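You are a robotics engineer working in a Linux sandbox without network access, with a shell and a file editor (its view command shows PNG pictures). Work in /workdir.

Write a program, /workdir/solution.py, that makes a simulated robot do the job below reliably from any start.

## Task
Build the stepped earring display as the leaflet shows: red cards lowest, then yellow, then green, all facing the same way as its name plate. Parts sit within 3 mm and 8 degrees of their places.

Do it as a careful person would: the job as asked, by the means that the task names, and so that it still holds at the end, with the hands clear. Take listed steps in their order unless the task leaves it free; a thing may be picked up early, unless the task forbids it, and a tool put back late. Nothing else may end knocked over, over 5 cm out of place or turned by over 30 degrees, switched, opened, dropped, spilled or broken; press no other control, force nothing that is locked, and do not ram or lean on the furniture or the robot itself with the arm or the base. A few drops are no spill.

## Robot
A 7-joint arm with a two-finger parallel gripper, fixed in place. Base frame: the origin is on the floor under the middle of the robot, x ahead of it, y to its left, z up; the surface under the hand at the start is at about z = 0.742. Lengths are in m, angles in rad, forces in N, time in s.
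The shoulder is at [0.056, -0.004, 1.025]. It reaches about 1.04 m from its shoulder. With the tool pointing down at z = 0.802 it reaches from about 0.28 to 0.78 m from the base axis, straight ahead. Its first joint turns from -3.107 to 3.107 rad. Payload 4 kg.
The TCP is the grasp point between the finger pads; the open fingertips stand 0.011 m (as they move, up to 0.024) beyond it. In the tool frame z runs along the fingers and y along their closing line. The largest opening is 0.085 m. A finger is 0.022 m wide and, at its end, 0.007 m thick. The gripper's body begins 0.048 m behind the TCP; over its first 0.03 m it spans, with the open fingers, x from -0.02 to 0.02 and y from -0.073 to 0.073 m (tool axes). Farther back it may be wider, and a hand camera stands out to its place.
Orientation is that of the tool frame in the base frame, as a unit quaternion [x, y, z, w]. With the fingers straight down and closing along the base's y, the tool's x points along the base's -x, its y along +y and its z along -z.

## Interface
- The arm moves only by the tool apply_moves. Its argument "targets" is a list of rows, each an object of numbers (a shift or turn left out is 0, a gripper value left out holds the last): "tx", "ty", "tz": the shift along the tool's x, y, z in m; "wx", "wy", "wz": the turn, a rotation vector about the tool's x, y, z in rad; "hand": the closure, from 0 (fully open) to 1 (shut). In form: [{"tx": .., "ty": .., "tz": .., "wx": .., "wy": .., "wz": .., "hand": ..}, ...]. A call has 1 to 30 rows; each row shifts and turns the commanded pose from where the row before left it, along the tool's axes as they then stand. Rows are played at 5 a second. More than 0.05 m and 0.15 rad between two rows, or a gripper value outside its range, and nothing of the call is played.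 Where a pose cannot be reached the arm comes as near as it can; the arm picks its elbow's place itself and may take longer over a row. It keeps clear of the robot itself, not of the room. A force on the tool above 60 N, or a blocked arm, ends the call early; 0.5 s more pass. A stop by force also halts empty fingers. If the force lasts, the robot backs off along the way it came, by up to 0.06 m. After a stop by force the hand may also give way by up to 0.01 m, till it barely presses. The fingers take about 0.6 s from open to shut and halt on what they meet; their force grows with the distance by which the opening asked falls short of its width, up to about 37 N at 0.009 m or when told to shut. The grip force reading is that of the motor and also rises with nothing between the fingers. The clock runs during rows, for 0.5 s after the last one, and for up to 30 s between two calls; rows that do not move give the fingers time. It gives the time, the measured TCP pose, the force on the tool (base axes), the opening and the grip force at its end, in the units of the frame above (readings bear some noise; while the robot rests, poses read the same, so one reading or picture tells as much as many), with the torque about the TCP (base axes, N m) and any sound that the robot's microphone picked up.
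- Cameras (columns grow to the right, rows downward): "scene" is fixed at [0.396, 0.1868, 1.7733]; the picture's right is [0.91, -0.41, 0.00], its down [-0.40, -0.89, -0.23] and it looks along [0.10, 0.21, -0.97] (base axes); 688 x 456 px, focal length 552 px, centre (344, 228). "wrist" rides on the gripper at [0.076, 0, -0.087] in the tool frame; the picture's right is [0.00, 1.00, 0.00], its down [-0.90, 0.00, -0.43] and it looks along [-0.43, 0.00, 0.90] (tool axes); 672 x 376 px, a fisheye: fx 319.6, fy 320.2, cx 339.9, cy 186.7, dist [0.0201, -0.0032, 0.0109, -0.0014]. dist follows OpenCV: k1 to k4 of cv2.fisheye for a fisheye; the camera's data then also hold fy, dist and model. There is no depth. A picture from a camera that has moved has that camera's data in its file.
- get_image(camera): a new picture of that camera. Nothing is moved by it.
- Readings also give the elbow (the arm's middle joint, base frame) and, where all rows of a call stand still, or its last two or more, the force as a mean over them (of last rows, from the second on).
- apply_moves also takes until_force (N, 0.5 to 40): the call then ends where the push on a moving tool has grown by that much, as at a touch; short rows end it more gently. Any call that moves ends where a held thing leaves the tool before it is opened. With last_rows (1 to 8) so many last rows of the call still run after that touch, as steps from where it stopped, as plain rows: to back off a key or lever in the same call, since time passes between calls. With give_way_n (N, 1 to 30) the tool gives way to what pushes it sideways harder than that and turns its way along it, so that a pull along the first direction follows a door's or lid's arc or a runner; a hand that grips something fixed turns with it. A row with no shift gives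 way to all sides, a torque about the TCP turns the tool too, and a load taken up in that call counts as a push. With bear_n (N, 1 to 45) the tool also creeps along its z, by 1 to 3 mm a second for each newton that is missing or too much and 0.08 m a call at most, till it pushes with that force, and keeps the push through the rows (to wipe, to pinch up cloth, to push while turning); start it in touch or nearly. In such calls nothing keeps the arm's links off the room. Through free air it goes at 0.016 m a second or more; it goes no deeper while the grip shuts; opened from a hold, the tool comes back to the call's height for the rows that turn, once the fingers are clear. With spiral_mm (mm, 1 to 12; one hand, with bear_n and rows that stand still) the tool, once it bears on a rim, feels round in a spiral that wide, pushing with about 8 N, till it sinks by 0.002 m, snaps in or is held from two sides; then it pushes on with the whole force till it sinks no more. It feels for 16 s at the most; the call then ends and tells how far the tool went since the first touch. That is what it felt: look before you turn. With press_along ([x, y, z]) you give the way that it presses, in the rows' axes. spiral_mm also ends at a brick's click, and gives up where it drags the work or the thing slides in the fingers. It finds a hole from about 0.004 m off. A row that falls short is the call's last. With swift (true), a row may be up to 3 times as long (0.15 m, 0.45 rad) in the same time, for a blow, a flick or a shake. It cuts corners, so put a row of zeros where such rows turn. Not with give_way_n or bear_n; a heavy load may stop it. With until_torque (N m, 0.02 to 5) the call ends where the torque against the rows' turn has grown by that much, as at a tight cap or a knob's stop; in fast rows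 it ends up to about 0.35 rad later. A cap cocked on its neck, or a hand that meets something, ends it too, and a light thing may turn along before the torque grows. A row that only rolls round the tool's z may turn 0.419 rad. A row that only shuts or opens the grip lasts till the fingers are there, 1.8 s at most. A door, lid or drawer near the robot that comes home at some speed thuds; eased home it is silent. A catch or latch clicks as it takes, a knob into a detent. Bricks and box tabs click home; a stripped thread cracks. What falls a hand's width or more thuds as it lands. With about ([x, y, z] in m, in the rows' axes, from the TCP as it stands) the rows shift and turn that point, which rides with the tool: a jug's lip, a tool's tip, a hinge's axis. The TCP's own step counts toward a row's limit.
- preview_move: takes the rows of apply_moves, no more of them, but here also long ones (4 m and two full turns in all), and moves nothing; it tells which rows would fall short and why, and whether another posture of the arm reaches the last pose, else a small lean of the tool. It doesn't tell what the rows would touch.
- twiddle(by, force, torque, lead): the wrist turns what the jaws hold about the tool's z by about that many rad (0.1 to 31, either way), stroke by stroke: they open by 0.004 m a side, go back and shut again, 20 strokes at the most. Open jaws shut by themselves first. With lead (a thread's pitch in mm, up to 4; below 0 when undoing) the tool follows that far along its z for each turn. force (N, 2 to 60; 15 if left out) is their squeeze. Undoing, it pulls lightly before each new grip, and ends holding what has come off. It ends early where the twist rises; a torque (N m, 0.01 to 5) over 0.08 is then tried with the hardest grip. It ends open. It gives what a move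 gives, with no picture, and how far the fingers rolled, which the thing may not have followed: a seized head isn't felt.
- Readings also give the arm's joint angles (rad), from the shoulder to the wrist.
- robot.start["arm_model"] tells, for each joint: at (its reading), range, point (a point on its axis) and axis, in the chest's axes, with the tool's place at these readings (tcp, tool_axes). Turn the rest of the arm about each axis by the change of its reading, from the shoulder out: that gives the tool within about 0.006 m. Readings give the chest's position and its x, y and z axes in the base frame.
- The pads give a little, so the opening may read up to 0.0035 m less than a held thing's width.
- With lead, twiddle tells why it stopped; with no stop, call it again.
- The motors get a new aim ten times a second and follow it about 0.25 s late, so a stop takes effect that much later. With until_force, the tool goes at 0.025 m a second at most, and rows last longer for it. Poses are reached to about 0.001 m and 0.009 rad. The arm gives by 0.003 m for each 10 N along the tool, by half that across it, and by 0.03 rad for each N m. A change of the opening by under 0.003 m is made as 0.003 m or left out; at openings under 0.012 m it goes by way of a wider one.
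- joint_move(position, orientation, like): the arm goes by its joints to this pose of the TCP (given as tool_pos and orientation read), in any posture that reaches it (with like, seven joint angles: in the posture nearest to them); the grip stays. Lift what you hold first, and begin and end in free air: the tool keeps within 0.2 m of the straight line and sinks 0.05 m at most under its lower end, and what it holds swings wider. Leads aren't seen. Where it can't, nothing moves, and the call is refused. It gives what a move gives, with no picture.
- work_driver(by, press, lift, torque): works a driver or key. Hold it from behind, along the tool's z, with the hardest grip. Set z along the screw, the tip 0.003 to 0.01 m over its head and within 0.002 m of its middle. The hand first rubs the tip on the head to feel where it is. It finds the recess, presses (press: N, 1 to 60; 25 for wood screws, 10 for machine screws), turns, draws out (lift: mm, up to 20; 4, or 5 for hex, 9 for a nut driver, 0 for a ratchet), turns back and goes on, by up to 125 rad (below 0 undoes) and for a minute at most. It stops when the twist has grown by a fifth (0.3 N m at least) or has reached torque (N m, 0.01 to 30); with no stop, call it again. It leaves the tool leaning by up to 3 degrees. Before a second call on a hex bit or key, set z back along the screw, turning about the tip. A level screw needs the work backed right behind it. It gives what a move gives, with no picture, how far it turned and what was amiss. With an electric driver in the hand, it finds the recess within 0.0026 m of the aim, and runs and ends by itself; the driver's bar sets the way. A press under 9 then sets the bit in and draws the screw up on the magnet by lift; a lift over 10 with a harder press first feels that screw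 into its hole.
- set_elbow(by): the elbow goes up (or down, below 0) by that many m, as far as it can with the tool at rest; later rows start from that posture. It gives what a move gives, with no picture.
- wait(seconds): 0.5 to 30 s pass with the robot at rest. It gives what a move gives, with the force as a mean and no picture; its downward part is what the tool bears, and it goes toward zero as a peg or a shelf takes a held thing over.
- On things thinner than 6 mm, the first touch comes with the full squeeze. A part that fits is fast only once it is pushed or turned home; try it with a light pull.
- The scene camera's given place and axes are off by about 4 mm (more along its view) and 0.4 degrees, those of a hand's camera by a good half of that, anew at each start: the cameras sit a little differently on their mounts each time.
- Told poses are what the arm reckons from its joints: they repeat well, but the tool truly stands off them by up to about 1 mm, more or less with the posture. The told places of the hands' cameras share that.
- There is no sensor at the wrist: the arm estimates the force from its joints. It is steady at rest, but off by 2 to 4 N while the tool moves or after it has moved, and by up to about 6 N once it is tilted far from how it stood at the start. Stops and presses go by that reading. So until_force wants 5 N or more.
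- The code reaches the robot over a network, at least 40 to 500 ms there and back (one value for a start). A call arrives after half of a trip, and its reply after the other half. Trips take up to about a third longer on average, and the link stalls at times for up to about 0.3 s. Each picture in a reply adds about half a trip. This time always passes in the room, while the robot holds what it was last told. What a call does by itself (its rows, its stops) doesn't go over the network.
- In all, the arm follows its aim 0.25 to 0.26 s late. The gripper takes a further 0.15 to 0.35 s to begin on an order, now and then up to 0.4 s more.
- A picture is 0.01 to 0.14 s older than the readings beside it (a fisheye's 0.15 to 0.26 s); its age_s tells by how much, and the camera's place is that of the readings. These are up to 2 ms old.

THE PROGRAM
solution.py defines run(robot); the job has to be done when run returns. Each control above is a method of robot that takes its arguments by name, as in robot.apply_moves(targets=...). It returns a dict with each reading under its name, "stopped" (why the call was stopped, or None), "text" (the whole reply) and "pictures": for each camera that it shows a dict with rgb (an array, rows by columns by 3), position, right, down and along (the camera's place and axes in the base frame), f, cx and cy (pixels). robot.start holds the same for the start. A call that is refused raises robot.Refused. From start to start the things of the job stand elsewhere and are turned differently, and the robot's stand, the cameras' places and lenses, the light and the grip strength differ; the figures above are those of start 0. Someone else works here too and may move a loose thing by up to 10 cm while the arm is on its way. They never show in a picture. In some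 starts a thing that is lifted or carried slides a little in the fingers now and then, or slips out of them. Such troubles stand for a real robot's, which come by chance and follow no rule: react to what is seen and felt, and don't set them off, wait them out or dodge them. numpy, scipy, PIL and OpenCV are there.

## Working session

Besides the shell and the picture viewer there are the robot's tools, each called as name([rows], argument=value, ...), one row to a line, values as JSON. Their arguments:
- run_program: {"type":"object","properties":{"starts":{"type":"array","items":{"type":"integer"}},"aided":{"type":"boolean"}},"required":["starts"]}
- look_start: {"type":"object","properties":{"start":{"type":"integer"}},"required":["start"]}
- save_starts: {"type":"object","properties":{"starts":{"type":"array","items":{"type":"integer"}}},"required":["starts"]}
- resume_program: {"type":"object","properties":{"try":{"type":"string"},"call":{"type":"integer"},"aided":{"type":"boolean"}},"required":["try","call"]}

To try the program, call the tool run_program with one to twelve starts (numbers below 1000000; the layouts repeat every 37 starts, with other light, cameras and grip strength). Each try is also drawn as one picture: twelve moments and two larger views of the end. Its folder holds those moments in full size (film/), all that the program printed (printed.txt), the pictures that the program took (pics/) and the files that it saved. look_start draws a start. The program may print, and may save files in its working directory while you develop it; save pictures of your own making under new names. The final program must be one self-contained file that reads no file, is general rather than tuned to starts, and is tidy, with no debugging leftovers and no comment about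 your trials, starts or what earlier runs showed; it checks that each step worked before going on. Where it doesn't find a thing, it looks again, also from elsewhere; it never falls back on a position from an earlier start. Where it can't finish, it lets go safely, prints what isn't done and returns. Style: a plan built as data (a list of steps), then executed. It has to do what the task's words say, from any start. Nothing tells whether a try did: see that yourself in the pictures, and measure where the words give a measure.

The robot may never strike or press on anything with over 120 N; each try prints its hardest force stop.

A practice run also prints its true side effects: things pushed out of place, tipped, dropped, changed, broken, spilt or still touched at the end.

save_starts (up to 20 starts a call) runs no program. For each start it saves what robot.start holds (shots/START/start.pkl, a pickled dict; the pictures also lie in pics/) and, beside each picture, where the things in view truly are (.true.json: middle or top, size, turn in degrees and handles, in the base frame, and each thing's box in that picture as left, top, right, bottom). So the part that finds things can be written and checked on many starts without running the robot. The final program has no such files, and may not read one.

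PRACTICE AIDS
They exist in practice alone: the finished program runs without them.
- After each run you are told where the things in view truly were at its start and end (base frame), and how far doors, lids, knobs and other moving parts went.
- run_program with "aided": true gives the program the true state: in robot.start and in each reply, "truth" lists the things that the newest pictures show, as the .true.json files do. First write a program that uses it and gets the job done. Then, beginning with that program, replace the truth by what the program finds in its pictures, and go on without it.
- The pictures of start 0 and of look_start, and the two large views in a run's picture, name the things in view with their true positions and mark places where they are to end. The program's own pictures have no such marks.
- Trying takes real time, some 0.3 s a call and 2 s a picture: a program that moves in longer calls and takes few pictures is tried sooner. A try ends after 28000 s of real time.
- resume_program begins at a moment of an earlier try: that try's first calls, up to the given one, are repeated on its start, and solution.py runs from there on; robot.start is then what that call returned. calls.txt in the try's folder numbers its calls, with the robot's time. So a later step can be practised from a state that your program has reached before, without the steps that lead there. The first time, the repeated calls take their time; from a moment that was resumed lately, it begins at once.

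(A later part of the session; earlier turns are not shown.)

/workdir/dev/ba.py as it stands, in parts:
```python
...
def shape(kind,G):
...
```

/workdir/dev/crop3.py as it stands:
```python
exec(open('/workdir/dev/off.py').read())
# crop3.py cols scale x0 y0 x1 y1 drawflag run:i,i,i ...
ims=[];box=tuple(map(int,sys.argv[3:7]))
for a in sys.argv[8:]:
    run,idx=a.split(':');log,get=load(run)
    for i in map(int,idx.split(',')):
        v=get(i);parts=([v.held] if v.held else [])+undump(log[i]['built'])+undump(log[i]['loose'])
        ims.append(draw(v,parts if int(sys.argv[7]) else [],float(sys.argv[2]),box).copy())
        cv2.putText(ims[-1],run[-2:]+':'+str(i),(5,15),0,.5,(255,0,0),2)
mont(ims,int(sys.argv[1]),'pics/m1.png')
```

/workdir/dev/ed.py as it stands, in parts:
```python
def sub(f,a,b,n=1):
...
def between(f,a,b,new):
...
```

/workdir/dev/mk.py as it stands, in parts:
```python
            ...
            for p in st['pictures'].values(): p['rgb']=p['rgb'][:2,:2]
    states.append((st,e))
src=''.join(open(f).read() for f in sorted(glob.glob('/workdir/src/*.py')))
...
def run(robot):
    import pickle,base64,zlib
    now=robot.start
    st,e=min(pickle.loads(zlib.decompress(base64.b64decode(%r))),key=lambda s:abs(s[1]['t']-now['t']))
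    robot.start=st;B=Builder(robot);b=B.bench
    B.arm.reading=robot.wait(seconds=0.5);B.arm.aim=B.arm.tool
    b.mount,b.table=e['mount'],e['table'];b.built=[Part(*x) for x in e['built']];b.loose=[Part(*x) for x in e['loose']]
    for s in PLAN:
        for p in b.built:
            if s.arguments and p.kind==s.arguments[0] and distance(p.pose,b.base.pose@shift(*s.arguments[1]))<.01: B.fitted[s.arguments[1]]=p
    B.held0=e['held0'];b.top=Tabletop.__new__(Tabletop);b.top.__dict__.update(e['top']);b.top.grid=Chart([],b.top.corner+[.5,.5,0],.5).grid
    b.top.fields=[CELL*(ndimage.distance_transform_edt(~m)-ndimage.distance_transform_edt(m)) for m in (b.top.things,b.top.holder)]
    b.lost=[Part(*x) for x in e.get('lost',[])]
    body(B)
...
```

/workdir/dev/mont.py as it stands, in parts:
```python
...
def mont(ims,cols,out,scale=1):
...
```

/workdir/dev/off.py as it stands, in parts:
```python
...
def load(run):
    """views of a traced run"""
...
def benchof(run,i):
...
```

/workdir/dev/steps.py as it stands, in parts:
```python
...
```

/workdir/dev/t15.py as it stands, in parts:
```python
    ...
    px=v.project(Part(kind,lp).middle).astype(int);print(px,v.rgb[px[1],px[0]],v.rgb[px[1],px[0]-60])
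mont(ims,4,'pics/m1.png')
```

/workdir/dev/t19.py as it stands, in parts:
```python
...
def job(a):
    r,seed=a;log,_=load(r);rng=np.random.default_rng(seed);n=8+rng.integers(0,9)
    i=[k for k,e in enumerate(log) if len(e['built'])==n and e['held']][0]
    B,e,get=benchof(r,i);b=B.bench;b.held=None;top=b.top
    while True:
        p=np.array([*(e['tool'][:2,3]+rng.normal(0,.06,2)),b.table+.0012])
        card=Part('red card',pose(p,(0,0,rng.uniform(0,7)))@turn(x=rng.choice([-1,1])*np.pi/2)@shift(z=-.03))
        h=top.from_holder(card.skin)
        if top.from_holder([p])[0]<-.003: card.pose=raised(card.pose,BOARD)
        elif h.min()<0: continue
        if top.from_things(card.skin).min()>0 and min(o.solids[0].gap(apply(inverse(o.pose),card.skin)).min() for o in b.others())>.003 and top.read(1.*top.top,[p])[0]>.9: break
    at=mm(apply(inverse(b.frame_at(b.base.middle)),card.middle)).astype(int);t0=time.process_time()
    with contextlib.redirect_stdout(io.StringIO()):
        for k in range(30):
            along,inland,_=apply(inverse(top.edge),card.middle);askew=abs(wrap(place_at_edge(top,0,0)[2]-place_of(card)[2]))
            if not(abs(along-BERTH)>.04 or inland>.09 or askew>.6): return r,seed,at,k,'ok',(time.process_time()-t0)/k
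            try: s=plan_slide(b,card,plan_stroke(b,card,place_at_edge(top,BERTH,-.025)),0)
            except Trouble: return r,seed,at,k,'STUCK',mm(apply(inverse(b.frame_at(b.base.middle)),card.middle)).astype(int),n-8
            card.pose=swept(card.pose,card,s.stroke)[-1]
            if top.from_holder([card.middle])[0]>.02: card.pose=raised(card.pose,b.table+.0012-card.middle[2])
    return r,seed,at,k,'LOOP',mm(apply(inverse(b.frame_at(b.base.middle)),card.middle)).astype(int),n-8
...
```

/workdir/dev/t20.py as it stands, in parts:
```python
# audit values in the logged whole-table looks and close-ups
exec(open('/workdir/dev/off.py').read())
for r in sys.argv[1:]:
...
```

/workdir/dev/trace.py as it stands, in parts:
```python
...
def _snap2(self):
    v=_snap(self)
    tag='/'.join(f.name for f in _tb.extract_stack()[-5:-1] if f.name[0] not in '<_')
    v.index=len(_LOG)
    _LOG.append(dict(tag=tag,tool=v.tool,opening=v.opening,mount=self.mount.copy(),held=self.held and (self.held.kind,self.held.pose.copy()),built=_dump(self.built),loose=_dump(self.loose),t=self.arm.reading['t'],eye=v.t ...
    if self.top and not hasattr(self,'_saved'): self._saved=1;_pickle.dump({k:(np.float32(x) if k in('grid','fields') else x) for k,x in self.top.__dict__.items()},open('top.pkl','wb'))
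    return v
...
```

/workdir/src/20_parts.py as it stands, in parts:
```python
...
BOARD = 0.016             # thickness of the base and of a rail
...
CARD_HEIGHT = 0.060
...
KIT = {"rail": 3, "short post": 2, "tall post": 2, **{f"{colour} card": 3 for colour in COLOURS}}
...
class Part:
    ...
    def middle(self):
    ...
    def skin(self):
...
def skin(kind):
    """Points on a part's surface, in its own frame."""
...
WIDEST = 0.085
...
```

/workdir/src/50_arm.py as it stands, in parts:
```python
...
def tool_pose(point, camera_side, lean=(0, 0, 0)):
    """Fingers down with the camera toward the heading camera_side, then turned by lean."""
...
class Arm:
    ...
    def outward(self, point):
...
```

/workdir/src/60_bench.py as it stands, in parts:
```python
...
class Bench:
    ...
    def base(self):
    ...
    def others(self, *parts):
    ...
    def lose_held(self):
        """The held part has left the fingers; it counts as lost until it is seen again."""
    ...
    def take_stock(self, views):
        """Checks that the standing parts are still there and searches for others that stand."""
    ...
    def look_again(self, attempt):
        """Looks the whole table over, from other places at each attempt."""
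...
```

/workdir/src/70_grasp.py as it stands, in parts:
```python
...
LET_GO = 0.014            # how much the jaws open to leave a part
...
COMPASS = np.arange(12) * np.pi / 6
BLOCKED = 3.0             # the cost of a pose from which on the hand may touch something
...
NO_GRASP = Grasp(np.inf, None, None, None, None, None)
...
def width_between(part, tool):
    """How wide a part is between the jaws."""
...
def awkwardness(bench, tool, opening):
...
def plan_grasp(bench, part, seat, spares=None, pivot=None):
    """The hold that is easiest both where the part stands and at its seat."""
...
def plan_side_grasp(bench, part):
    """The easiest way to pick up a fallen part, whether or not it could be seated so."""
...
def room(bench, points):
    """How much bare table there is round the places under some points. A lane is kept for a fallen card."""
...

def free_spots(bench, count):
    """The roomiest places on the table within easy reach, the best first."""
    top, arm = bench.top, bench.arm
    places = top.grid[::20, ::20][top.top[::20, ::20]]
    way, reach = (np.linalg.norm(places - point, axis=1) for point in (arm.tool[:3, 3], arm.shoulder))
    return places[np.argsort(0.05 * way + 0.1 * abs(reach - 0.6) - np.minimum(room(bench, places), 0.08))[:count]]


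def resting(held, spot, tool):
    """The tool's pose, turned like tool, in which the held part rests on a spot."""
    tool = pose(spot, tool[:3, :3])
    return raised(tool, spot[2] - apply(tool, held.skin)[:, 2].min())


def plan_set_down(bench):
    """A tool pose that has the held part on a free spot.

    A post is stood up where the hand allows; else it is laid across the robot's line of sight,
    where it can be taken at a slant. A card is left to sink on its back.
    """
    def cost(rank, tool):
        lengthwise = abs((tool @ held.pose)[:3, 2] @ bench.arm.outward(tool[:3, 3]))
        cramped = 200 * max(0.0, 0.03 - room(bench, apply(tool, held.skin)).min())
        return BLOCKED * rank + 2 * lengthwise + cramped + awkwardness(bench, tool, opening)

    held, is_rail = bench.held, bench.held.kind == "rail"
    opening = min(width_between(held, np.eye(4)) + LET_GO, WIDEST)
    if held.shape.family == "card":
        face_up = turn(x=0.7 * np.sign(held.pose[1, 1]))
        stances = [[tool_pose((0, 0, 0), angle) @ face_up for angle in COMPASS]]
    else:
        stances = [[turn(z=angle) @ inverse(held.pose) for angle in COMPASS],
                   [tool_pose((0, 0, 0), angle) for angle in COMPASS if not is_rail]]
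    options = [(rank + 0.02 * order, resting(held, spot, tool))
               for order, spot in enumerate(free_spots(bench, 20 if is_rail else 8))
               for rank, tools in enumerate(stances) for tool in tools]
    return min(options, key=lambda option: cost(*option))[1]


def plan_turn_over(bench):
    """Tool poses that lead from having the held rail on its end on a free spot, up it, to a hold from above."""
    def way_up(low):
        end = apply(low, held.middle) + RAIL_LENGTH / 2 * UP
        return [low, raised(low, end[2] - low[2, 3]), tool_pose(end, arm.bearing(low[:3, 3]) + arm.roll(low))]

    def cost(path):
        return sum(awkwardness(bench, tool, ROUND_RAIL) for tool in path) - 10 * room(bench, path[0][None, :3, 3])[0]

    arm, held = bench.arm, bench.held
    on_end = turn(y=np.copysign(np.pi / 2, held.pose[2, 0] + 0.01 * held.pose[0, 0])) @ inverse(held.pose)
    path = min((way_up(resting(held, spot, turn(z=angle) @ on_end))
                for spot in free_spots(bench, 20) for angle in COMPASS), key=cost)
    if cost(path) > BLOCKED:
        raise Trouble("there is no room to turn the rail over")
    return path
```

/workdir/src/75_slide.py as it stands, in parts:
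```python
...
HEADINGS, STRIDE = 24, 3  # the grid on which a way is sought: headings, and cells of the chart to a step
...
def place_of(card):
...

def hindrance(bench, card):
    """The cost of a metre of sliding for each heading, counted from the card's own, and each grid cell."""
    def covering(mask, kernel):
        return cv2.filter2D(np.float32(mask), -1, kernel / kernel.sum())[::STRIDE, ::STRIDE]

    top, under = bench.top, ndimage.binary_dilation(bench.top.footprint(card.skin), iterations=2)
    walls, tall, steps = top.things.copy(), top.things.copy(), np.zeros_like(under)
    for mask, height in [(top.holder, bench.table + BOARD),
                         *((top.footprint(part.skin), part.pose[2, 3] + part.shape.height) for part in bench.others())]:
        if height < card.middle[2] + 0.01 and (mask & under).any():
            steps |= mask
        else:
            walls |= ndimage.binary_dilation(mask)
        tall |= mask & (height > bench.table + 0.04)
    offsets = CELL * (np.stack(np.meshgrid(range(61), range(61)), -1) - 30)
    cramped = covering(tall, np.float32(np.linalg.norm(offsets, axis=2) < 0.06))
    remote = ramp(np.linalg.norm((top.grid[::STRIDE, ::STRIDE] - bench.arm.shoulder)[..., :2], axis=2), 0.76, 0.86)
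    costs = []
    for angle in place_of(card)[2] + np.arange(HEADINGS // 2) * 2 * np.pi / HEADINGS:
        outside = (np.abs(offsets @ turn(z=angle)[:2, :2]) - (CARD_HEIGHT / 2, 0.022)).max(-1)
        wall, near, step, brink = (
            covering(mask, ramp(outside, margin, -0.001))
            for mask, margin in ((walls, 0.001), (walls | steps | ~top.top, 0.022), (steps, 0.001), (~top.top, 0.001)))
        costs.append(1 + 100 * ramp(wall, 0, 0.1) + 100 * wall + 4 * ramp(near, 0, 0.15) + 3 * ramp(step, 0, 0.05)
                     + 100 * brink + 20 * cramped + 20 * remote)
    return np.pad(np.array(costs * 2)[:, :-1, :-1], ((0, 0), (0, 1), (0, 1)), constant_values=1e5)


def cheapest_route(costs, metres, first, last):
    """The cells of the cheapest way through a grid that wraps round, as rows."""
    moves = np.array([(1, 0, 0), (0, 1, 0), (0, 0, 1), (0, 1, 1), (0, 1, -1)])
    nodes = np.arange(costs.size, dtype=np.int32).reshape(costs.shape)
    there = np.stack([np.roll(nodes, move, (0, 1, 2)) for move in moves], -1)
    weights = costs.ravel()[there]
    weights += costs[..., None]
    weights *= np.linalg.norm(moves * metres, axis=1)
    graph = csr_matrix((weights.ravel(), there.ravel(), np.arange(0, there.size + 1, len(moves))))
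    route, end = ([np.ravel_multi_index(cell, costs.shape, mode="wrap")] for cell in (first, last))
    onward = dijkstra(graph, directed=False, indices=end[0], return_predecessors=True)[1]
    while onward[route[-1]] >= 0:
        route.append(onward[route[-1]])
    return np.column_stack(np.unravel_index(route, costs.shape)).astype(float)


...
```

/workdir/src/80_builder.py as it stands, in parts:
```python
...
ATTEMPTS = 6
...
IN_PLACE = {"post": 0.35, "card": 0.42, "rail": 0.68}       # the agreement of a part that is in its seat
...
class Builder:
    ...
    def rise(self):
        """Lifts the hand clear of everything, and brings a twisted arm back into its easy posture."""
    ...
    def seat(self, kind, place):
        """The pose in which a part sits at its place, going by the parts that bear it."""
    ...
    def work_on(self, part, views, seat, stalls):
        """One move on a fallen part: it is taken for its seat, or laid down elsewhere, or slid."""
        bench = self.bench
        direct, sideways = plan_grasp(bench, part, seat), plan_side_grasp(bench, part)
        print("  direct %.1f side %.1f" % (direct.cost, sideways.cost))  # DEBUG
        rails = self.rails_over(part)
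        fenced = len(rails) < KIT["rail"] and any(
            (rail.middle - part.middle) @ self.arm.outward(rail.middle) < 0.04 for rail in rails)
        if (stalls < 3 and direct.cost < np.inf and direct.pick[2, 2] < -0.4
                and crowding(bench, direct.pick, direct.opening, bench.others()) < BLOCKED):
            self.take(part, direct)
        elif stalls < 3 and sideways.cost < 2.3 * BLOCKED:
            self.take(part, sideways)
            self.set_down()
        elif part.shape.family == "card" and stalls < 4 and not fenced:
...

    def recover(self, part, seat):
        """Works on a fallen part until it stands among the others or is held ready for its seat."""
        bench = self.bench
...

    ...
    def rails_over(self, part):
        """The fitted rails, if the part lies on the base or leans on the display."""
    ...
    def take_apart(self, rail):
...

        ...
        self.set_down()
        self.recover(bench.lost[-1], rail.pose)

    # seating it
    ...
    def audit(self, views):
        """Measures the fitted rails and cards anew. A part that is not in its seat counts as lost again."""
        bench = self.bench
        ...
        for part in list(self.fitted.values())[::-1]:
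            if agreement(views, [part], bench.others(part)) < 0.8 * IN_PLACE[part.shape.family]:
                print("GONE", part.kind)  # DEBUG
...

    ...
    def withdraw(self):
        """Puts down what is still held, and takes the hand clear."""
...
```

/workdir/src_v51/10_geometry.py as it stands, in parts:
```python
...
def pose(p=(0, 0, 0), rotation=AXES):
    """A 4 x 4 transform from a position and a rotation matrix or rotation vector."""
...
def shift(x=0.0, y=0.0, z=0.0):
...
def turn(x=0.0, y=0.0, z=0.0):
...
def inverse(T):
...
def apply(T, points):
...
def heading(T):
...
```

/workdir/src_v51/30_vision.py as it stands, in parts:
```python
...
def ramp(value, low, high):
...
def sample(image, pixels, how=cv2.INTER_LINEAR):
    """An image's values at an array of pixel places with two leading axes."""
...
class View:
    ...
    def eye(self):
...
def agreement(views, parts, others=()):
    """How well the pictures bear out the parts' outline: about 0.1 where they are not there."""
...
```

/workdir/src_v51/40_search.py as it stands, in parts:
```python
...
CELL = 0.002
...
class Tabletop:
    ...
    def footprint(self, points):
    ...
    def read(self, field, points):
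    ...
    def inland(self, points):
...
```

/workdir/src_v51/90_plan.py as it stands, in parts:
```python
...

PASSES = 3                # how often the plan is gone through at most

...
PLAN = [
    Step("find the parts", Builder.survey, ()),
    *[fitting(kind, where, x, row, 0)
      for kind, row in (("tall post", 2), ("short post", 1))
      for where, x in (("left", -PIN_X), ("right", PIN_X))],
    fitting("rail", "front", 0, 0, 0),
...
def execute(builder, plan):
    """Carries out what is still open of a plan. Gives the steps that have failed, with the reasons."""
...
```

```bash
cd /workdir && cat > /tmp/e.py <<'E'
exec(open('/workdir/dev/ed.py').read())
B='80_builder.py'
sub(B,'''anew. A part that is not in''','''anew. One that is not in''')
sub(B,'''            if agreement(views, [part], bench.others(part)) < 0.8 * IN_PLACE[part.shape.family]:''','''            if part.shape.family != "post" and agreement(views, [part], bench.others(part)) < 0.4:''')
sub('90_plan.py','PASSES = 3 ','PASSES = 4 ')
E
python /tmp/e.py; sed -i "s|^    states.append((st,e))|    first=[l for l in log if len(l['loose'])>8][:1] or [e];e['vacant']=e.get('vacant') or [levelled(x[1]) for x in first[0]['loose'] if x[2] and all(distance(x[1],y[1])>.01 for y in e['loose'])]\n    states.append((st,e))|; s|^    body(B)|    b.vacant=e['vacant'];B.pulled=len(b.built)>6\n    body(B)|" dev/mk.py; sed -i 's/lost=_dump(self.lost)/lost=_dump(self.lost),vacant=list(self.vacant)/' dev/trace.py
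cat > dev/b8.py <<'E'
def body(B):
    b,arm=B.bench,B.arm
    if not b.lost: b.held=Part(*B.held0);b.lose_held()
    kind=b.lost[-1].kind;B.rise();v=b.look_again(0);B.audit(v);b.take_stock(v)
    last=max(k for k,s in enumerate(PLAN) if s.arguments and s.arguments[0]==kind)
    global ATTEMPTS;ATTEMPTS=4
    for _ in range(2):
        failed=execute(B,PLAN[1:last+1]);print('PASS',failed)
        if not failed: break
        B.withdraw()
E
cat dev/at2.py dev/at3.py; cat /tmp/t19.txt
```

```text
# at2.py run -> for each seek: log index and the call number right after it
import sys,glob,pickle
for r in sys.argv[1:]:
    d=glob.glob('/workdir/runs/'+r)[-1];log=pickle.load(open(d+'/log.pkl','rb'))
    calls=[(int(l.split()[0]),float(l.split()[1])) for l in open(d+'/calls.txt') if l[0].isdigit()]
    print(r,*['i%d/c%d'%(i,max(n for n,u in calls if u<=e['t']+.01)) for i,e in enumerate(log) if 'seek' in e])
import sys,glob,pickle
for a in sys.argv[1:]:
    r,i=a.split(':');d=glob.glob('/workdir/runs/'+r)[-1];log=pickle.load(open(d+'/log.pkl','rb'))
    calls=[(int(l.split()[0]),float(l.split()[1])) for l in open(d+'/calls.txt') if l[0].isdigit()]
    print(a,max(n for n,u in calls if u<=log[int(i)]['t']+.01))
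46 of 48 steps [1, 2, 2, 2, 2, 2, 2, 2, 2, 2, 2, 2, 2, 3, 3, 3, 3, 3, 3, 3, 3, 3, 3, 3, 3, 4, 4, 4, 4, 4, 4, 4, 5, 5, 5, 5, 5, 6, 6, 7, 7, 7, 7, 7, 8, 8] cpu/step 1.0443259801375773
046_start165 202 [-355    1    1] 7 STUCK [-127  113    1] 1
046_start166 203 [-255  197    1] 2 STUCK [-141  166    1] 2
```

```bash
cd /workdir && cat > /tmp/a.py <<'E'
exec(open('/workdir/dev/off.py').read())
ims=[];seen=set()
for d in sorted(glob.glob('runs/04[36]*')+glob.glob('runs/05[01]*')):
    r=d[5:];s=int(r.split('start')[1])%37
    if s in seen or not os.path.exists(d+'/log.pkl'): continue
    seen.add(s);log,_=load(r);c=[k for k,e in enumerate(log) if len(e['built'])==8]
    if not c: continue
    B,e,get=benchof(r,c[0]);b=B.bench;top=b.top
    im=np.dstack([top.top*100,top.things*255,top.holder*155]).astype(np.uint8)
    for p in b.others(): im[top.footprint(p.skin)]=(100,100,100) if p.kind=='base' else 255 if p.middle[2]>b.table+.07 or p.slotted else 160
    g=np.stack([*np.meshgrid(np.arange(-.5,.5,.004),np.arange(.55,-.03,-.004))],-1);g=apply(top.edge,np.dstack([g,g[...,0]*0]))
    im=sample(im,(g-top.corner)[...,:2]/CELL).copy();cv2.putText(im,r[-3:],(3,12),0,.45,(255,255,255),1);ims.append(im)
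mont(ims,6,'pics/m1.png');print(len(ims))
E
python /tmp/a.py; python dev/at3.py 051_start256:153 051_start250:107 051_start223:165 051_start243:107; python - <<'E'
import pickle
for r in (256,250,223,243,228,253,230):
    log=pickle.load(open(f'/workdir/runs/051_start{r}/log.pkl','rb'))
    print(r,[(i,e['lost'][-1][0][0],len(e['lost'])) for i,e in enumerate(log) if 'look_again' in e['tag'] and 'look_again' not in log[i-1]['tag'] and e['lost']][:9])
E
```

```text
21
051_start256:153 438
051_start250:107 306
051_start223:165 437
051_start243:107 299
256 [(14, 't', 1), (37, 't', 1), (72, 't', 1), (154, 'g', 1), (187, 'g', 1), (220, 'g', 1), (253, 'g', 1), (300, 'g', 1), (333, 'g', 1)]
250 [(16, 't', 1), (48, 's', 1), (108, 'g', 1), (121, 'g', 1), (134, 'g', 1), (147, 'g', 1), (160, 'g', 1), (184, 'y', 2), (197, 'g', 2)]
223 [(14, 't', 1), (25, 't', 1), (111, 'g', 1), (124, 'g', 1), (137, 'g', 1), (150, 'g', 1), (161, 'g', 2), (184, 'g', 2), (197, 'g', 2)]
243 [(14, 't', 1), (25, 't', 1), (54, 's', 1), (65, 's', 1), (108, 'r', 1), (134, 'r', 1), (174, 'r', 1), (187, 'r', 1), (200, 'r', 1)]
228 [(35, 's', 1), (94, 'g', 1), (184, 'g', 1), (233, 'y', 1), (322, 'y', 1), (413, 'y', 1), (514, 'y', 1), (581, 'r', 1)]
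253 [(16, 't', 1), (90, 's', 1), (118, 'r', 1), (143, 'g', 1), (168, 'g', 1), (199, 'g', 1), (222, 'g', 1), (245, 'y', 2), (268, 'y', 2)]
230 [(35, 's', 1), (107, 'y', 1), (156, 'y', 1), (180, 'y', 1), (214, 'y', 1), (303, 'y', 1), (387, 'y', 1), (494, 'y', 1), (540, 'y', 1)]
```

View /workdir/pics/m1.png

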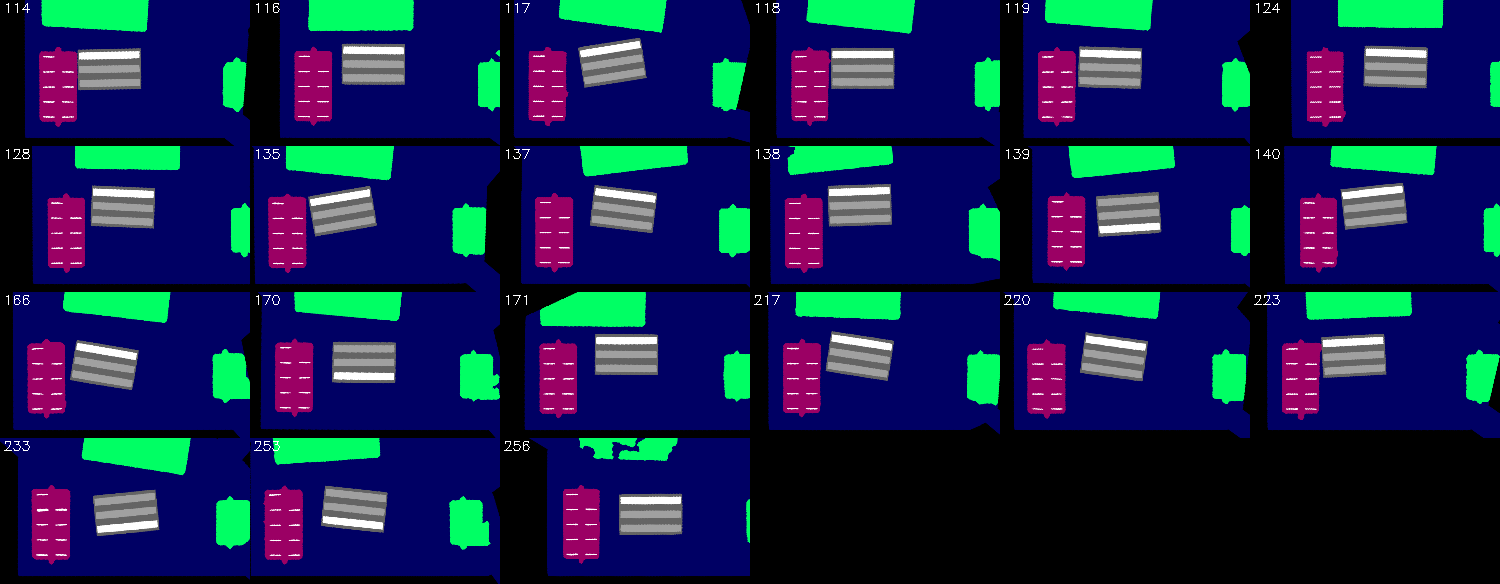

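```bash
cd /workdir && cat > /tmp/e.py <<'E'
exec(open('/workdir/dev/ed.py').read())
sub('75_slide.py','+ 100 * brink + 20 * cramped + 20 * remote)','+ 200 * brink ** 2 + 40 * cramped + 30 * remote)')
E
python /tmp/e.py; python dev/at3.py 051_start256:154 051_start250:108 051_start223:111 051_start243:108 051_start228:94 051_start253:168; python dev/mk.py dev/b8.py 051_start256:154 && grep -n "min(pickle" solution.py | cut -c1-40; sed -i "s|key=lambda s:abs(s\[1\]\['t'\]-now\['t'\]))|key=lambda s:abs(s[1]['t']-now['t'])+1000*np.linalg.norm(s[1]['tool'][:3,3]-now['tool_pos']))|" dev/mk.py;  python dev/mk.py dev/b8.py 051_start256:154 051_start250:108 051_start223:111 051_start243:108 051_start228:94 051_start253:168
```

```text
051_start256:154 445
051_start250:108 314
051_start223:111 303
051_start243:108 306
051_start228:94 261
051_start253:168 472
2510:    st,e=min(pickle.loads(zlib.deco
```

resume_program(try="051_start250", call=314)

```text
start 250: the program ran to its end; ended at 2465 s after 778 calls; force stops 0; side effects: none; picture: runs/052_start250/film.png
truly, at the start (base frame, m): display base middle [0.584, 0.393, 0.751], turned 132.0 degrees; short post middle [0.404, 0.162, 0.758], turned -177.0 degrees; short post middle [0.76, 0.159, 0.758], turned -136.0 degrees; tall post middle [0.702, 0.225, 0.773], turned 151.0 degrees; tall post middle [0.659, -0.002, 0.773], turned 114.0 degrees; card rail middle [0.379, 0.28, 0.744], turned -50.0 degrees; card rail middle [0.453, 0.274, 0.744], turned -54.0 degrees; card rail middle [0.482, 0.316, 0.744], turned -52.0 degrees; red earring card middle [0.34, 0.564, 0.771], turned -53.0 degrees; red earring card middle [0.291, 0.431, 0.771], turned -53.0 degrees; red earring card middle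 [0.434, 0.541, 0.771], turned -53.0 degrees; yellow earring card middle [0.245, 0.491, 0.771], turned -53.0 degrees; yellow earring card middle [0.387, 0.504, 0.771], turned -53.0 degrees; yellow earring card middle [0.435, 0.637, 0.771], turned -53.0 degrees; green earring card middle [0.293, 0.528, 0.771], turned -53.0 degrees; green earring card middle [0.388, 0.601, 0.771], turned -53.0 degrees
truly, at the end (base frame, m): display base middle [0.571, 0.382, 0.751], turned 132.0 degrees; short post middle [0.642, 0.304, 0.774], turned 76.0 degrees; short post middle [0.502, 0.46, 0.774], turned -152.0 degrees; tall post middle [0.46, 0.423, 0.789], turned -28.0 degrees; tall post middle [0.601, 0.267, 0.789], turned -68.0 degrees; card rail middle [0.661, 0.086, 0.744], turned -90.0 degrees; card rail middle [0.74, 0.167, 0.744], turned -90.0 degrees; card rail middle [0.58, 0.166, 0.752], turned -60.0 degrees; red earring card middle [0.34, 0.564, 0.771], turned -53.0 degrees; red earring card middle [0.291, 0.431, 0.771], turned -53.0 degrees; red earring card middle [0.434, 0.541, 0.771], turned -53.0 degrees; yellow earring card middle [0.245, 0.491, 0.771], turned -53.0 degrees; yellow earring card middle [0.387, 0.504, 0.771], turned -53.0 degrees; yellow earring card middle [0.435, 0.637, 0.771], turned -53.0 degrees; green earring card middle [0.293, 0.527, 0.771], turned -53.0 degrees; green earring card middle [0.501, 0.407, 0.753], turned -159.0 degrees
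cpu 378 pics 233
```

resume_program(try="051_start223", call=303)

```text
start 223: the program ran to its end; ended at 1862 s after 465 calls; force stops 0; side effects: none; picture: runs/053_start223/film.png
truly, at the start (base frame, m): display base middle [0.507, 0.419, 0.754], turned -52.0 degrees; short post middle [0.529, 0.182, 0.761], turned 140.0 degrees; short post middle [0.464, 0.053, 0.761], turned -155.0 degrees; tall post middle [0.609, 0.069, 0.776], turned -12.0 degrees; tall post middle [0.674, 0.101, 0.776], turned 92.0 degrees; card rail middle [0.176, 0.416, 0.747], turned -56.0 degrees; card rail middle [0.373, 0.216, 0.747], turned -45.0 degrees; card rail middle [0.41, 0.29, 0.747], turned -56.0 degrees; red earring card middle [0.288, 0.568, 0.774], turned -55.0 degrees; red earring card middle [0.233, 0.437, 0.774], turned -55.0 degrees; red earring card middle [0.381, 0.54, 0.774], turned -55.0 degrees; yellow earring card middle [0.19, 0.5, 0.774], turned -55.0 degrees; yellow earring card middle [0.332, 0.506, 0.774], turned -55.0 degrees; yellow earring card middle [0.387, 0.637, 0.774], turned -55.0 degrees; green earring card middle [0.239, 0.534, 0.774], turned -55.0 degrees; green earring card middle [0.337, 0.603, 0.774], turned -55.0 degrees
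truly, at the end (base frame, m): display base middle [0.507, 0.419, 0.754], turned -52.0 degrees; short post middle [0.442, 0.502, 0.777], turned 163.0 degrees; tall post middle [0.614, 0.371, 0.792], turned -153.0 degrees; tall post middle [0.485, 0.535, 0.792], turned -23.0 degrees; card rail middle [0.55, 0.453, 0.823], turned -52.0 degrees; card rail middle [0.506, 0.419, 0.793], turned -52.0 degrees; card rail middle [0.464, 0.385, 0.763], turned 129.0 degrees; red earring card middle [0.288, 0.568, 0.774], turned -55.0 degrees; red earring card middle [0.233, 0.437, 0.774], turned -55.0 degrees; red earring card middle [0.381, 0.54, 0.774], turned -55.0 degrees; yellow earring card middle [0.19, 0.5, 0.774], turned -55.0 degrees; yellow earring card middle [0.332, 0.506, 0.774], turned -55.0 degrees; yellow earring card middle [0.387, 0.637, 0.774], turned -55.0 degrees; green earring card middle [0.549, 0.452, 0.851], turned -52.0 degrees; green earring card middle [0.496, 0.612, 0.741], turned -8.0 degrees; green earring card middle [0.512, 0.502, 0.85], turned -52.0 degrees
cpu 319 pics 172
```

resume_program(try="051_start243", call=306)

```text
start 243: the program ran to its end; ended at 856 s after 49 calls; force stops 0; side effects: none; picture: runs/054_start243/film.png
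truly, at the start (base frame, m): display base middle [0.415, 0.412, 0.746], turned -49.0 degrees; short post middle [0.612, 0.188, 0.753], turned -102.0 degrees; short post middle [0.44, 0.052, 0.753], turned 123.0 degrees; tall post middle [0.458, 0.097, 0.768], turned -66.0 degrees; tall post middle [0.539, 0.284, 0.768], turned -111.0 degrees; card rail middle [0.254, 0.277, 0.739], turned -47.0 degrees; card rail middle [0.294, 0.312, 0.739], turned -51.0 degrees; card rail middle [0.324, 0.353, 0.739], turned -49.0 degrees; red earring card middle [0.173, 0.584, 0.766], turned -49.0 degrees; red earring card middle [0.133, 0.447, 0.766], turned -49.0 degrees; red earring card middle [0.268, 0.566, 0.766], turned -49.0 degrees; yellow earring card middle [0.082, 0.504, 0.766], turned -49.0 degrees; yellow earring card middle [0.223, 0.527, 0.766], turned -49.0 degrees; yellow earring card middle [0.263, 0.663, 0.766], turned -49.0 degrees; green earring card middle [0.127, 0.544, 0.766], turned -49.0 degrees; green earring card middle [0.218, 0.623, 0.766], turned -49.0 degrees
truly, at the end (base frame, m): display base middle [0.415, 0.412, 0.746], turned -49.0 degrees; short post middle [0.346, 0.491, 0.769], turned -45.0 degrees; short post middle [0.484, 0.334, 0.769], turned -61.0 degrees; tall post middle [0.525, 0.37, 0.784], turned -145.0 degrees; card rail middle [0.456, 0.449, 0.815], turned 131.0 degrees; card rail middle [0.415, 0.412, 0.785], turned 131.0 degrees; card rail middle [0.374, 0.376, 0.755], turned -49.0 degrees; red earring card middle [0.173, 0.584, 0.766], turned -49.0 degrees; red earring card middle [0.133, 0.447, 0.766], turned -49.0 degrees; red earring card middle [0.268, 0.566, 0.766], turned -49.0 degrees; yellow earring card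 middle [0.082, 0.504, 0.766], turned -49.0 degrees; yellow earring card middle [0.223, 0.527, 0.766], turned -49.0 degrees; yellow earring card middle [0.263, 0.663, 0.766], turned -49.0 degrees; green earring card middle [0.127, 0.544, 0.766], turned -49.0 degrees; green earring card middle [0.218, 0.623, 0.766], turned -49.0 degrees; green earring card middle [0.178, 0.487, 0.766], turned -49.0 degrees
cpu 38 pics 18
```

```bash
cd /workdir; grep -E "APART|STOWED|UNFOLD|GONE|Noticed|set down|PASS|Error" runs/052_start250/out.txt | cut -c1-90 | uniq -c | head -40; python dev/steps.py 052_start250 0 14 | cut -c1-125; python dev/steps.py 053_start223 0 12 | cut -c1-125; python dev/crop3.py 3 1 0 0 672 376 0 052_start250:228,229 053_start223:168
```

```text
      1 UNFOLD [0.846, 0.623, 1.171, 1.429, -0.569, 1.457, -1.164] [-0.2  0.2 -0.3]
      1 UNFOLD [0.267, 0.597, -0.93, 1.381, 0.478, 1.4, 1.264] [ 0.1 -0.  -0.5]
      1 APART 783.9
      1  STOWED 29 [ 1.1  0.2  0.1 10.7 -0.  -1. ] 0.74
      1  STOWED 36 [   0.3   -0.5    0.2 -109.     0.1    5.5] 0.68
      1   set down [660.7  85.5 763. ] [-0.  0. -1.] [0. 0. 1.]
      1 APART 1131.5
      1   set down [740.7 165.5 762.3] [ 0. -0. -1.] [-0. -0.  1.]
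      1 APART 1513.3
      1   set down [580.7 165.5 762.6] [-0.  0. -1.] [-0.  0.  1.]
      1   set down [580.7 165.5 762.7] [-0.  0. -1.] [-0. -0.  1.]
      1 Noticed: an earlier part is missing.
      1 PASS ['fit the right green card (an earlier part is missing)']
      1 APART 1810.0
      1   set down [660.7  85.5 762.5] [ 0. -0. -1.] [-0.  0.  1.]
      1 APART 2078.3
      1   set down [740.7 165.5 761.8] [ 0. -0. -1.] [-0.  0.  1.]
      1 UNFOLD [1.332, 0.593, 1.1, 1.436, -0.531, 1.431, -0.316] [-0.6 -0.8 -1.3]
      1 APART 2340.5
      1   set down [580.7 165.5 763. ] [-0.  0. -1.] [-0.  0.  1.]
      1   set down [580.7 165.5 762.6] [ 0.  0. -1.] [-0. -0.  1.]
      3 Noticed: an earlier part is missing.
      1 PASS ['fit the left green card (an earlier part is missing)', 'fit the middle green card (
12 g [86 33 36] [0.8 0.6 -0. ] direct 22.6 side 24.4 13 of 77 cost 10.79 push 5.0 [-8.1 14.6 0. ] slid 16.7 
17 g [87 33 35] [0.8 0.6 0. ] direct 22.1 side 24.5 13 of 77 cost 10.79 push 5.9 [7.9 -14.7 0. ] slid 16.8 
22 g [75 36 34] [0.7 0.7 0. ] direct 23.8 side inf 11 of 74 cost 10.28 t 0.7 shut 2.4 2.4
44 r [-281 132 9] [-0. -0. 1.]
49 g [76 36 34] [0.7 0.7 0. ] direct 24.3 side inf 4 of 74 cost 2.65 push 4.0 [22.6 -44.6 0. ] slid 50.3 
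54 g [76 36 34] [0.7 0.7 0. ] direct 24.0 side inf 4 of 74 cost 2.65 push 3.7 [22.7 -44.5 0. ] slid 50.2 
59 g [76 36 34] [0.7 0.7 -0. ] direct 24.5 side inf 4 of 74 cost 2.65 push 0.1 [-15.2 29.7 0. ] slid 33.8 
64 g [80 33 34] [0.7 0.7 0. ] direct 27.8 side inf 5 of 76 cost 3.36 push 0.4 [-17.9 28.1 0. ] slid 33.0 
69 g [85 30 33] [0.7 0.7 0. ] direct 30.8 side inf t 0.7 shut 26.0 26.0
77 r [-274 17 8] [0. -0. 1.]
82 g [85 29 33] [0.7 0.8 0. ] direct 30.0 side inf 4 of 77 cost 2.69 push 0.5 [-30.9 -25.5 -0. ] slid 23.3 stopped
87 g [84 33 33] [0.7 0.7 0. ] direct 20.7 side inf 3 of 76 cost 2.71 push 0.6 [-34.8 -19.7 -0. ] slid 23.8 stopped
92 g [84 33 33] [0.7 0.7 0. ] direct 26.9 side inf 3 of 75 cost 2.66 push 1.3 [22.8 -44.5 0. ] slid 50.3 
97 g [71 32 18] [0. 1. -0.] direct 96.6 side inf 4 of 74 cost 1.36 press 1.2 [6. -24. 0.] t -1.8 slid 24.4 
12 g [-192 101 5] [-0. 1. 0.1] direct 133.3 side inf 8 of 168 cost 4.22 press 1.2 [-36. 48. 0.] t -0.8 slid 59.7 
17 g [-215 104 3] [-0. 1. 0.] direct 127.0 side inf 2 of 131 cost 5.08 press 0.9 [12. 0. 0.] t -1.1 slid 11.9 
22 g [-210 111 3] [-0. 1. 0.] direct 133.9 side inf 15 of 129 cost 4.75 press 1.1 [6.2 -9.3 270. ] t -2.0 slid 12.5 
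27 g [-200 112 2] [-0. 1. -0.] direct 112.9 side inf 15 of 127 cost 4.51 press 1.9 [9.6 -12. 261.8] t -0.8 slid 17.1 
32 g [-188 113 2] [-0. 1. -0.] direct 138.7 side inf 14 of 126 cost 4.59 press 2.7 [7.2 -10.8 261.8] t -1.4 slid 14.4 
37 g [-175 112 2] [-0. 1. -0.] direct 137.3 side inf 14 of 123 cost 4.57 press 3.9 [10.5 -15. 261.8] t -1.1 slid 18.3 
42 g [-157 111 2] [0. 1. 0.] direct 136.3 side inf 9 of 120 cost 4.30 the fingers cannot get at
55 g [-157 111 2] [0. 1. -0.] direct 127.3 side inf 9 of 120 cost 4.30 the fingers cannot get at
68 g [-157 111 2] [-0. 1. 0.] direct 136.5 side inf 9 of 120 cost 4.32 the fingers cannot get at
88 g [-158 110 2] [0. 1. 0.] direct 135.9 side inf 8 of 120 cost 4.33 the fingers cannot get at
101 g [-157 111 2] [-0. 1. -0.] direct 124.7 side inf 8 of 120 cost 4.32 the fingers cannot get at
114 g [-157 111 2] [0. 1. 0.] direct 125.4 side inf 8 of 120 cost 4.32 the fingers cannot get at
```

View /workdir/pics/m1.png

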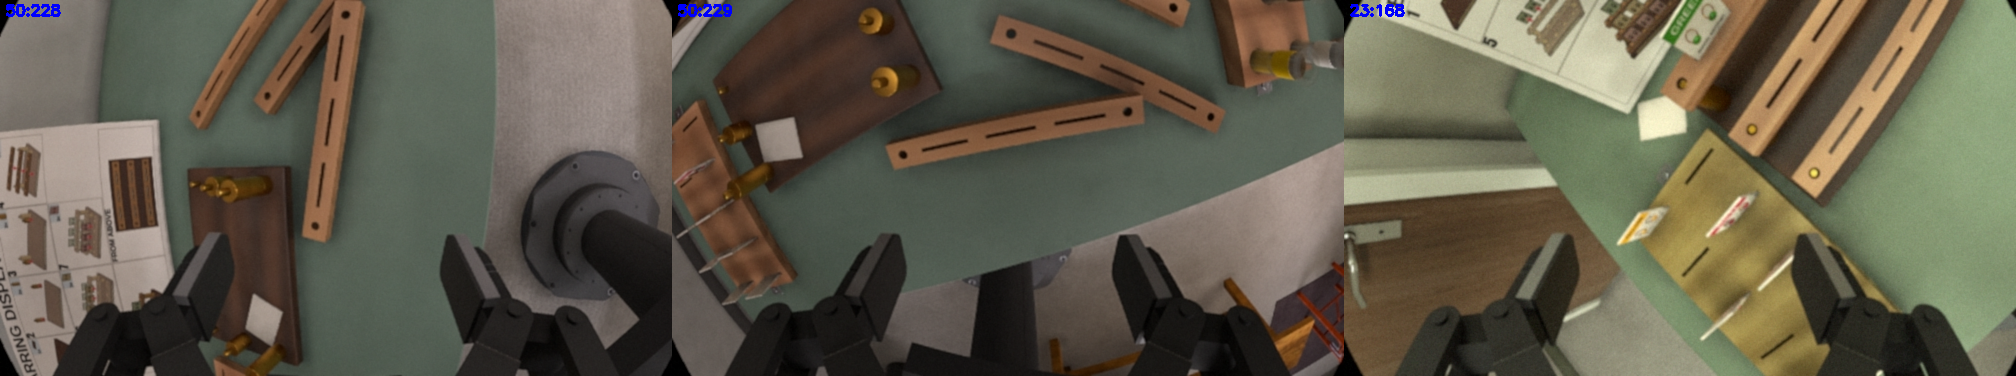

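```bash
cd /workdir && cat > /tmp/e.py <<'E'
exec(open('/workdir/dev/ed.py').read())
B='80_builder.py'
between('75_slide.py','def hindrance','def cheapest_route','''def hindrance(bench, card):
    """The cost of a metre of sliding for each heading, counted from the card's own, and each grid cell."""
    def covering(mask, kernel):
        return cv2.filter2D(np.float32(mask), -1, kernel / kernel.sum())[::STRIDE, ::STRIDE]

    top, under = bench.top, ndimage.binary_dilation(bench.top.footprint(card.skin), iterations=2)
    walls, steps, heights = top.things.copy(), np.zeros_like(under), 1.0 * top.things
    for mask, height in [(top.holder, bench.table + BOARD),
                         *((top.footprint(part.skin), part.pose[2, 3] + part.shape.height) for part in bench.others())]:
        if height < card.middle[2] + 0.01 and (mask & under).any():
            steps |= mask
        else:
            walls |= ndimage.binary_dilation(mask)
        heights = np.maximum(heights, mask * (height - bench.table))
    offsets = CELL * (np.stack(np.meshgrid(range(61), range(61)), -1) - 30)
    hand = np.uint8(np.linalg.norm(offsets, axis=2) < 0.06)
    narrows = cv2.morphologyEx(np.float32(heights > 0.085), cv2.MORPH_CLOSE, hand)
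    remote = ramp(np.linalg.norm((top.grid - bench.arm.shoulder)[..., :2], axis=2), 0.76, 0.86)
    for_hand = 20 * covering(heights > 0.04, hand) + (60 * narrows + 30 * remote)[::STRIDE, ::STRIDE]
    costs = []
    for angle in place_of(card)[2] + np.arange(HEADINGS // 2) * 2 * np.pi / HEADINGS:
        outside = (np.abs(offsets @ turn(z=angle)[:2, :2]) - (CARD_HEIGHT / 2, 0.022)).max(-1)
        wall, step, brink = (covering(mask, ramp(outside, 0.001, -0.001)) for mask in (walls, steps, ~top.top))
        near = covering(walls | steps | ~top.top, ramp(outside, 0.022, -0.001))
        costs.append(1 + 100 * ramp(wall, 0, 0.1) + 100 * wall + 4 * ramp(near, 0, 0.15) + 3 * ramp(step, 0, 0.05)
                     + 200 * brink ** 2 + for_hand)
    return np.pad(np.array(costs * 2)[:, :-1, :-1], ((0, 0), (0, 1), (0, 1)), constant_values=1e5)


''')
sub(B,'''        rails = self.rails_over(part)
        fenced = len(rails) < KIT["rail"] and any(
            (rail.middle - part.middle) @ self.arm.outward(rail.middle) < 0.04 for rail in rails)
''','''        rails, inland = self.rails_over(part), bench.top.inland
        fenced = len(rails) < KIT["rail"] and any(inland(rail.middle) < inland(part.middle) + 0.04 for rail in rails)
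''')
sub(B,'''        self.recover(bench.lost[-1], rail.pose)
''','''        self.recover(bench.lost[-1], None)
''')
sub(B,'''        direct, sideways = plan_grasp(bench, part, seat), plan_side_grasp(bench, part)
''','''        direct = NO_GRASP if seat is None else plan_grasp(bench, part, seat)
        sideways = plan_side_grasp(bench, part)
''')
sub(B,'or is held ready for its seat."""','or is held ready for its seat, if one is given."""')
between('70_grasp.py','def free_spots','def resting','''def free_spots(bench, count):
    """The roomiest places on the table within easy reach, the best first."""
    top, arm = bench.top, bench.arm
    places = top.grid[::15, ::15][ndimage.binary_erosion(top.top[::15, ::15], iterations=3)]
    way, reach = (np.linalg.norm(places - point, axis=1) for point in (arm.tool[:3, 3], arm.shoulder))
    return places[np.argsort(0.05 * way + 0.1 * abs(reach - 0.6) - np.minimum(room(bench, places), 0.08))[:count]]


''')
between('70_grasp.py','def plan_set_down','def plan_turn_over','''def plan_set_down(bench):
    """A tool pose that has the held part on a free spot.

    A rail is laid square to the base. A post is stood up where the hand allows; else it is laid across
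    the robot's line of sight, where it can be taken at a slant. A card is left to sink on its back.
    """
    def cost(rank, tool):
        lengthwise = abs((tool @ held.pose)[:3, 2] @ bench.arm.outward(tool[:3, 3]))
        cramped = 200 * max(0.0, 0.03 - room(bench, apply(tool, held.skin[::5])).min())
        return BLOCKED * rank + 2 * lengthwise + cramped + cramped ** 2 / 4 + awkwardness(bench, tool, opening)

    held, family = bench.held, bench.held.shape.family
    opening = min(width_between(held, np.eye(4)) + LET_GO, WIDEST)
    upright = [turn(z=heading(bench.base.pose) + angle) @ inverse(held.pose) for angle in COMPASS]
    from_above = [tool_pose((0, 0, 0), angle) for angle in COMPASS]
    face_up = [tool @ turn(x=0.7 * np.sign(held.pose[1, 1])) for tool in from_above]
    stances = {"rail": [upright[::3]], "post": [upright, from_above], "card": [face_up]}[family]
    spots = free_spots(bench, 90 if family == "rail" else 12)
    options = [(rank + 0.2 * order / len(spots), resting(held, spot, tool))
               for order, spot in enumerate(spots) for rank, tools in enumerate(stances) for tool in tools]
    return min(options, key=lambda option: cost(*option))[1]


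''')
sub('70_grasp.py','for spot in free_spots(bench, 20) for angle','for spot in free_spots(bench, 32) for angle')
sub('70_grasp.py','spots = free_spots(bench, 90','places = free_spots(bench, 90')
sub('70_grasp.py','len(spots), resting','len(places), resting')
sub('70_grasp.py','enumerate(spots)','enumerate(places)')
E
python /tmp/e.py; cat > /tmp/a.py <<'E'
exec(open('/workdir/dev/off.py').read())
ims=[];seen=set()
for d in sorted(glob.glob('runs/04[36]*')+glob.glob('runs/05[01]*')):
    r=d[5:];s=int(r.split('start')[1])%37
    if s in seen or not os.path.exists(d+'/log.pkl'): continue
    seen.add(s);log,_=load(r);c=[k for k,e in enumerate(log) if len(e['built'])==8]
    if not c or len(ims)>=18: continue
    B,e,get=benchof(r,c[0]);b=B.bench;top=b.top;b.arm.reading=dict(b.arm.reading,tool_pos=b.base.middle)
    b.lost=[Part('red card',b.base.pose@shift((len(ims)%3-1)*.07,.03,.02))];t0=time.time();out=[]
    for k in (7,6,5):
        rail=b.built.pop();b.held=Part(*[l['held'] for l in log if len(l['built'])==k and l['held']][-1])
        T=plan_set_down(b);P=Part('rail',T@b.held.pose);out+=[room(b,P.skin).min()*1000,awkwardness(b,T,.04)];b.loose.append(P)
    if min(out[::2])<20 or max(out[1::2])>1: print(r,np.array(out),time.time()-t0)
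    im=np.dstack([top.top*100,top.things*255,top.holder*155]).astype(np.uint8)
    for p in b.others()+b.lost: im[top.footprint(p.skin)]=(100,100,100) if p.kind=='base' else 255
    g=np.stack([*np.meshgrid(np.arange(-.5,.5,.004),np.arange(.55,-.03,-.004))],-1);g=apply(top.edge,np.dstack([g,g[...,0]*0]))
    im=sample(im,(g-top.corner)[...,:2]/CELL).copy();cv2.putText(im,r[-3:],(3,12),0,.45,(255,255,255),1);ims.append(im)
mont(ims,6,'pics/m1.png')
E
python /tmp/a.py; OMP_NUM_THREADS=1 OPENBLAS_NUM_THREADS=1 timeout 400 python dev/t19.py 6 2
```

```text
043_start114 [35.93  0.   31.47  0.   10.47  0.27] 1.6375558376312256
043_start128 [32.75  0.12 30.61  0.   17.91  0.68] 2.226621150970459
043_start137 [35.41  0.   33.89  0.18 17.    0.94] 2.309157371520996
043_start139 [54.04  0.2  46.72  0.    3.6   0.27] 1.9710769653320312
046_start166 [32.02  0.   30.34  0.04 27.19  1.1 ] 1.6877574920654297
046_start170 [35.99  0.   38.58  0.   24.68  2.38] 1.9374463558197021
046_start171 [35.22  0.   43.67  0.   33.88  1.18] 1.9718549251556396
71 of 72 steps [1, 1, 1, 1, 2, 2, 2, 2, 2, 2, 2, 2, 2, 2, 2, 2, 2, 3, 3, 3, 3, 3, 3, 3, 3, 3, 3, 3, 3, 3, 3, 3, 3, 3, 3, 3, 3, 3, 3, 4, 4, 4, 4, 4, 4, 4, 4, 4, 4, 5, 5, 5, 5, 5, 6, 6, 6, 6, 6, 6, 7, 7, 7, 7, 7, 8, 8, 8, 8, 8, 9] cpu/step 1.1791482040540129
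046_start166 203 [-255  197    1] 2 STUCK [-140  165    1] 2
```

View /workdir/pics/m1.png

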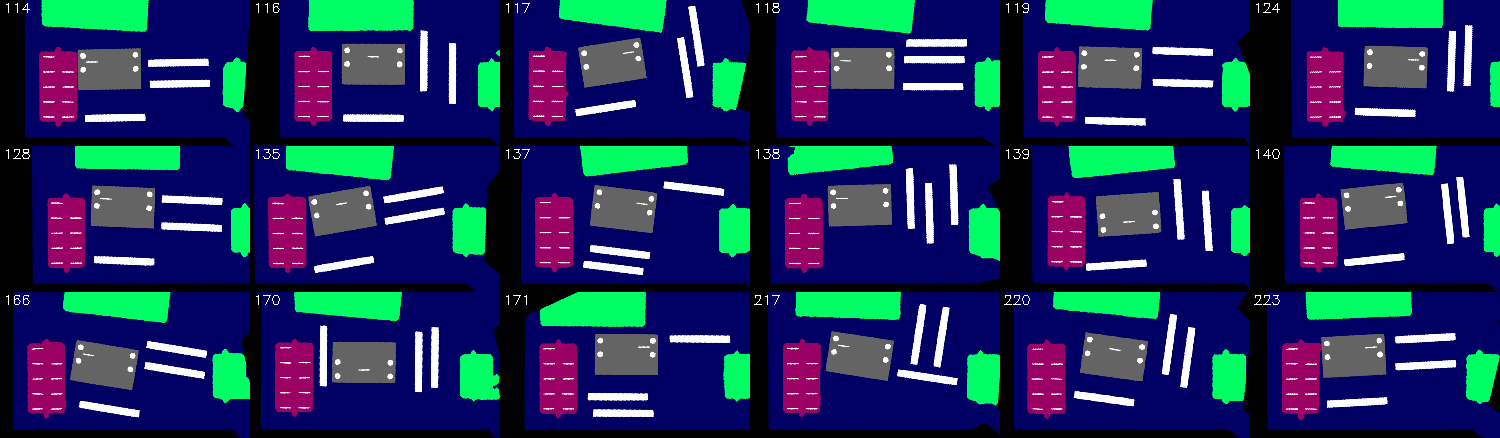

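```bash
cd /workdir && python dev/mk.py dev/b8.py 051_start256:154 051_start250:108 051_start223:111 051_start243:108 051_start228:94 051_start253:168
```

```text
(no output)
```

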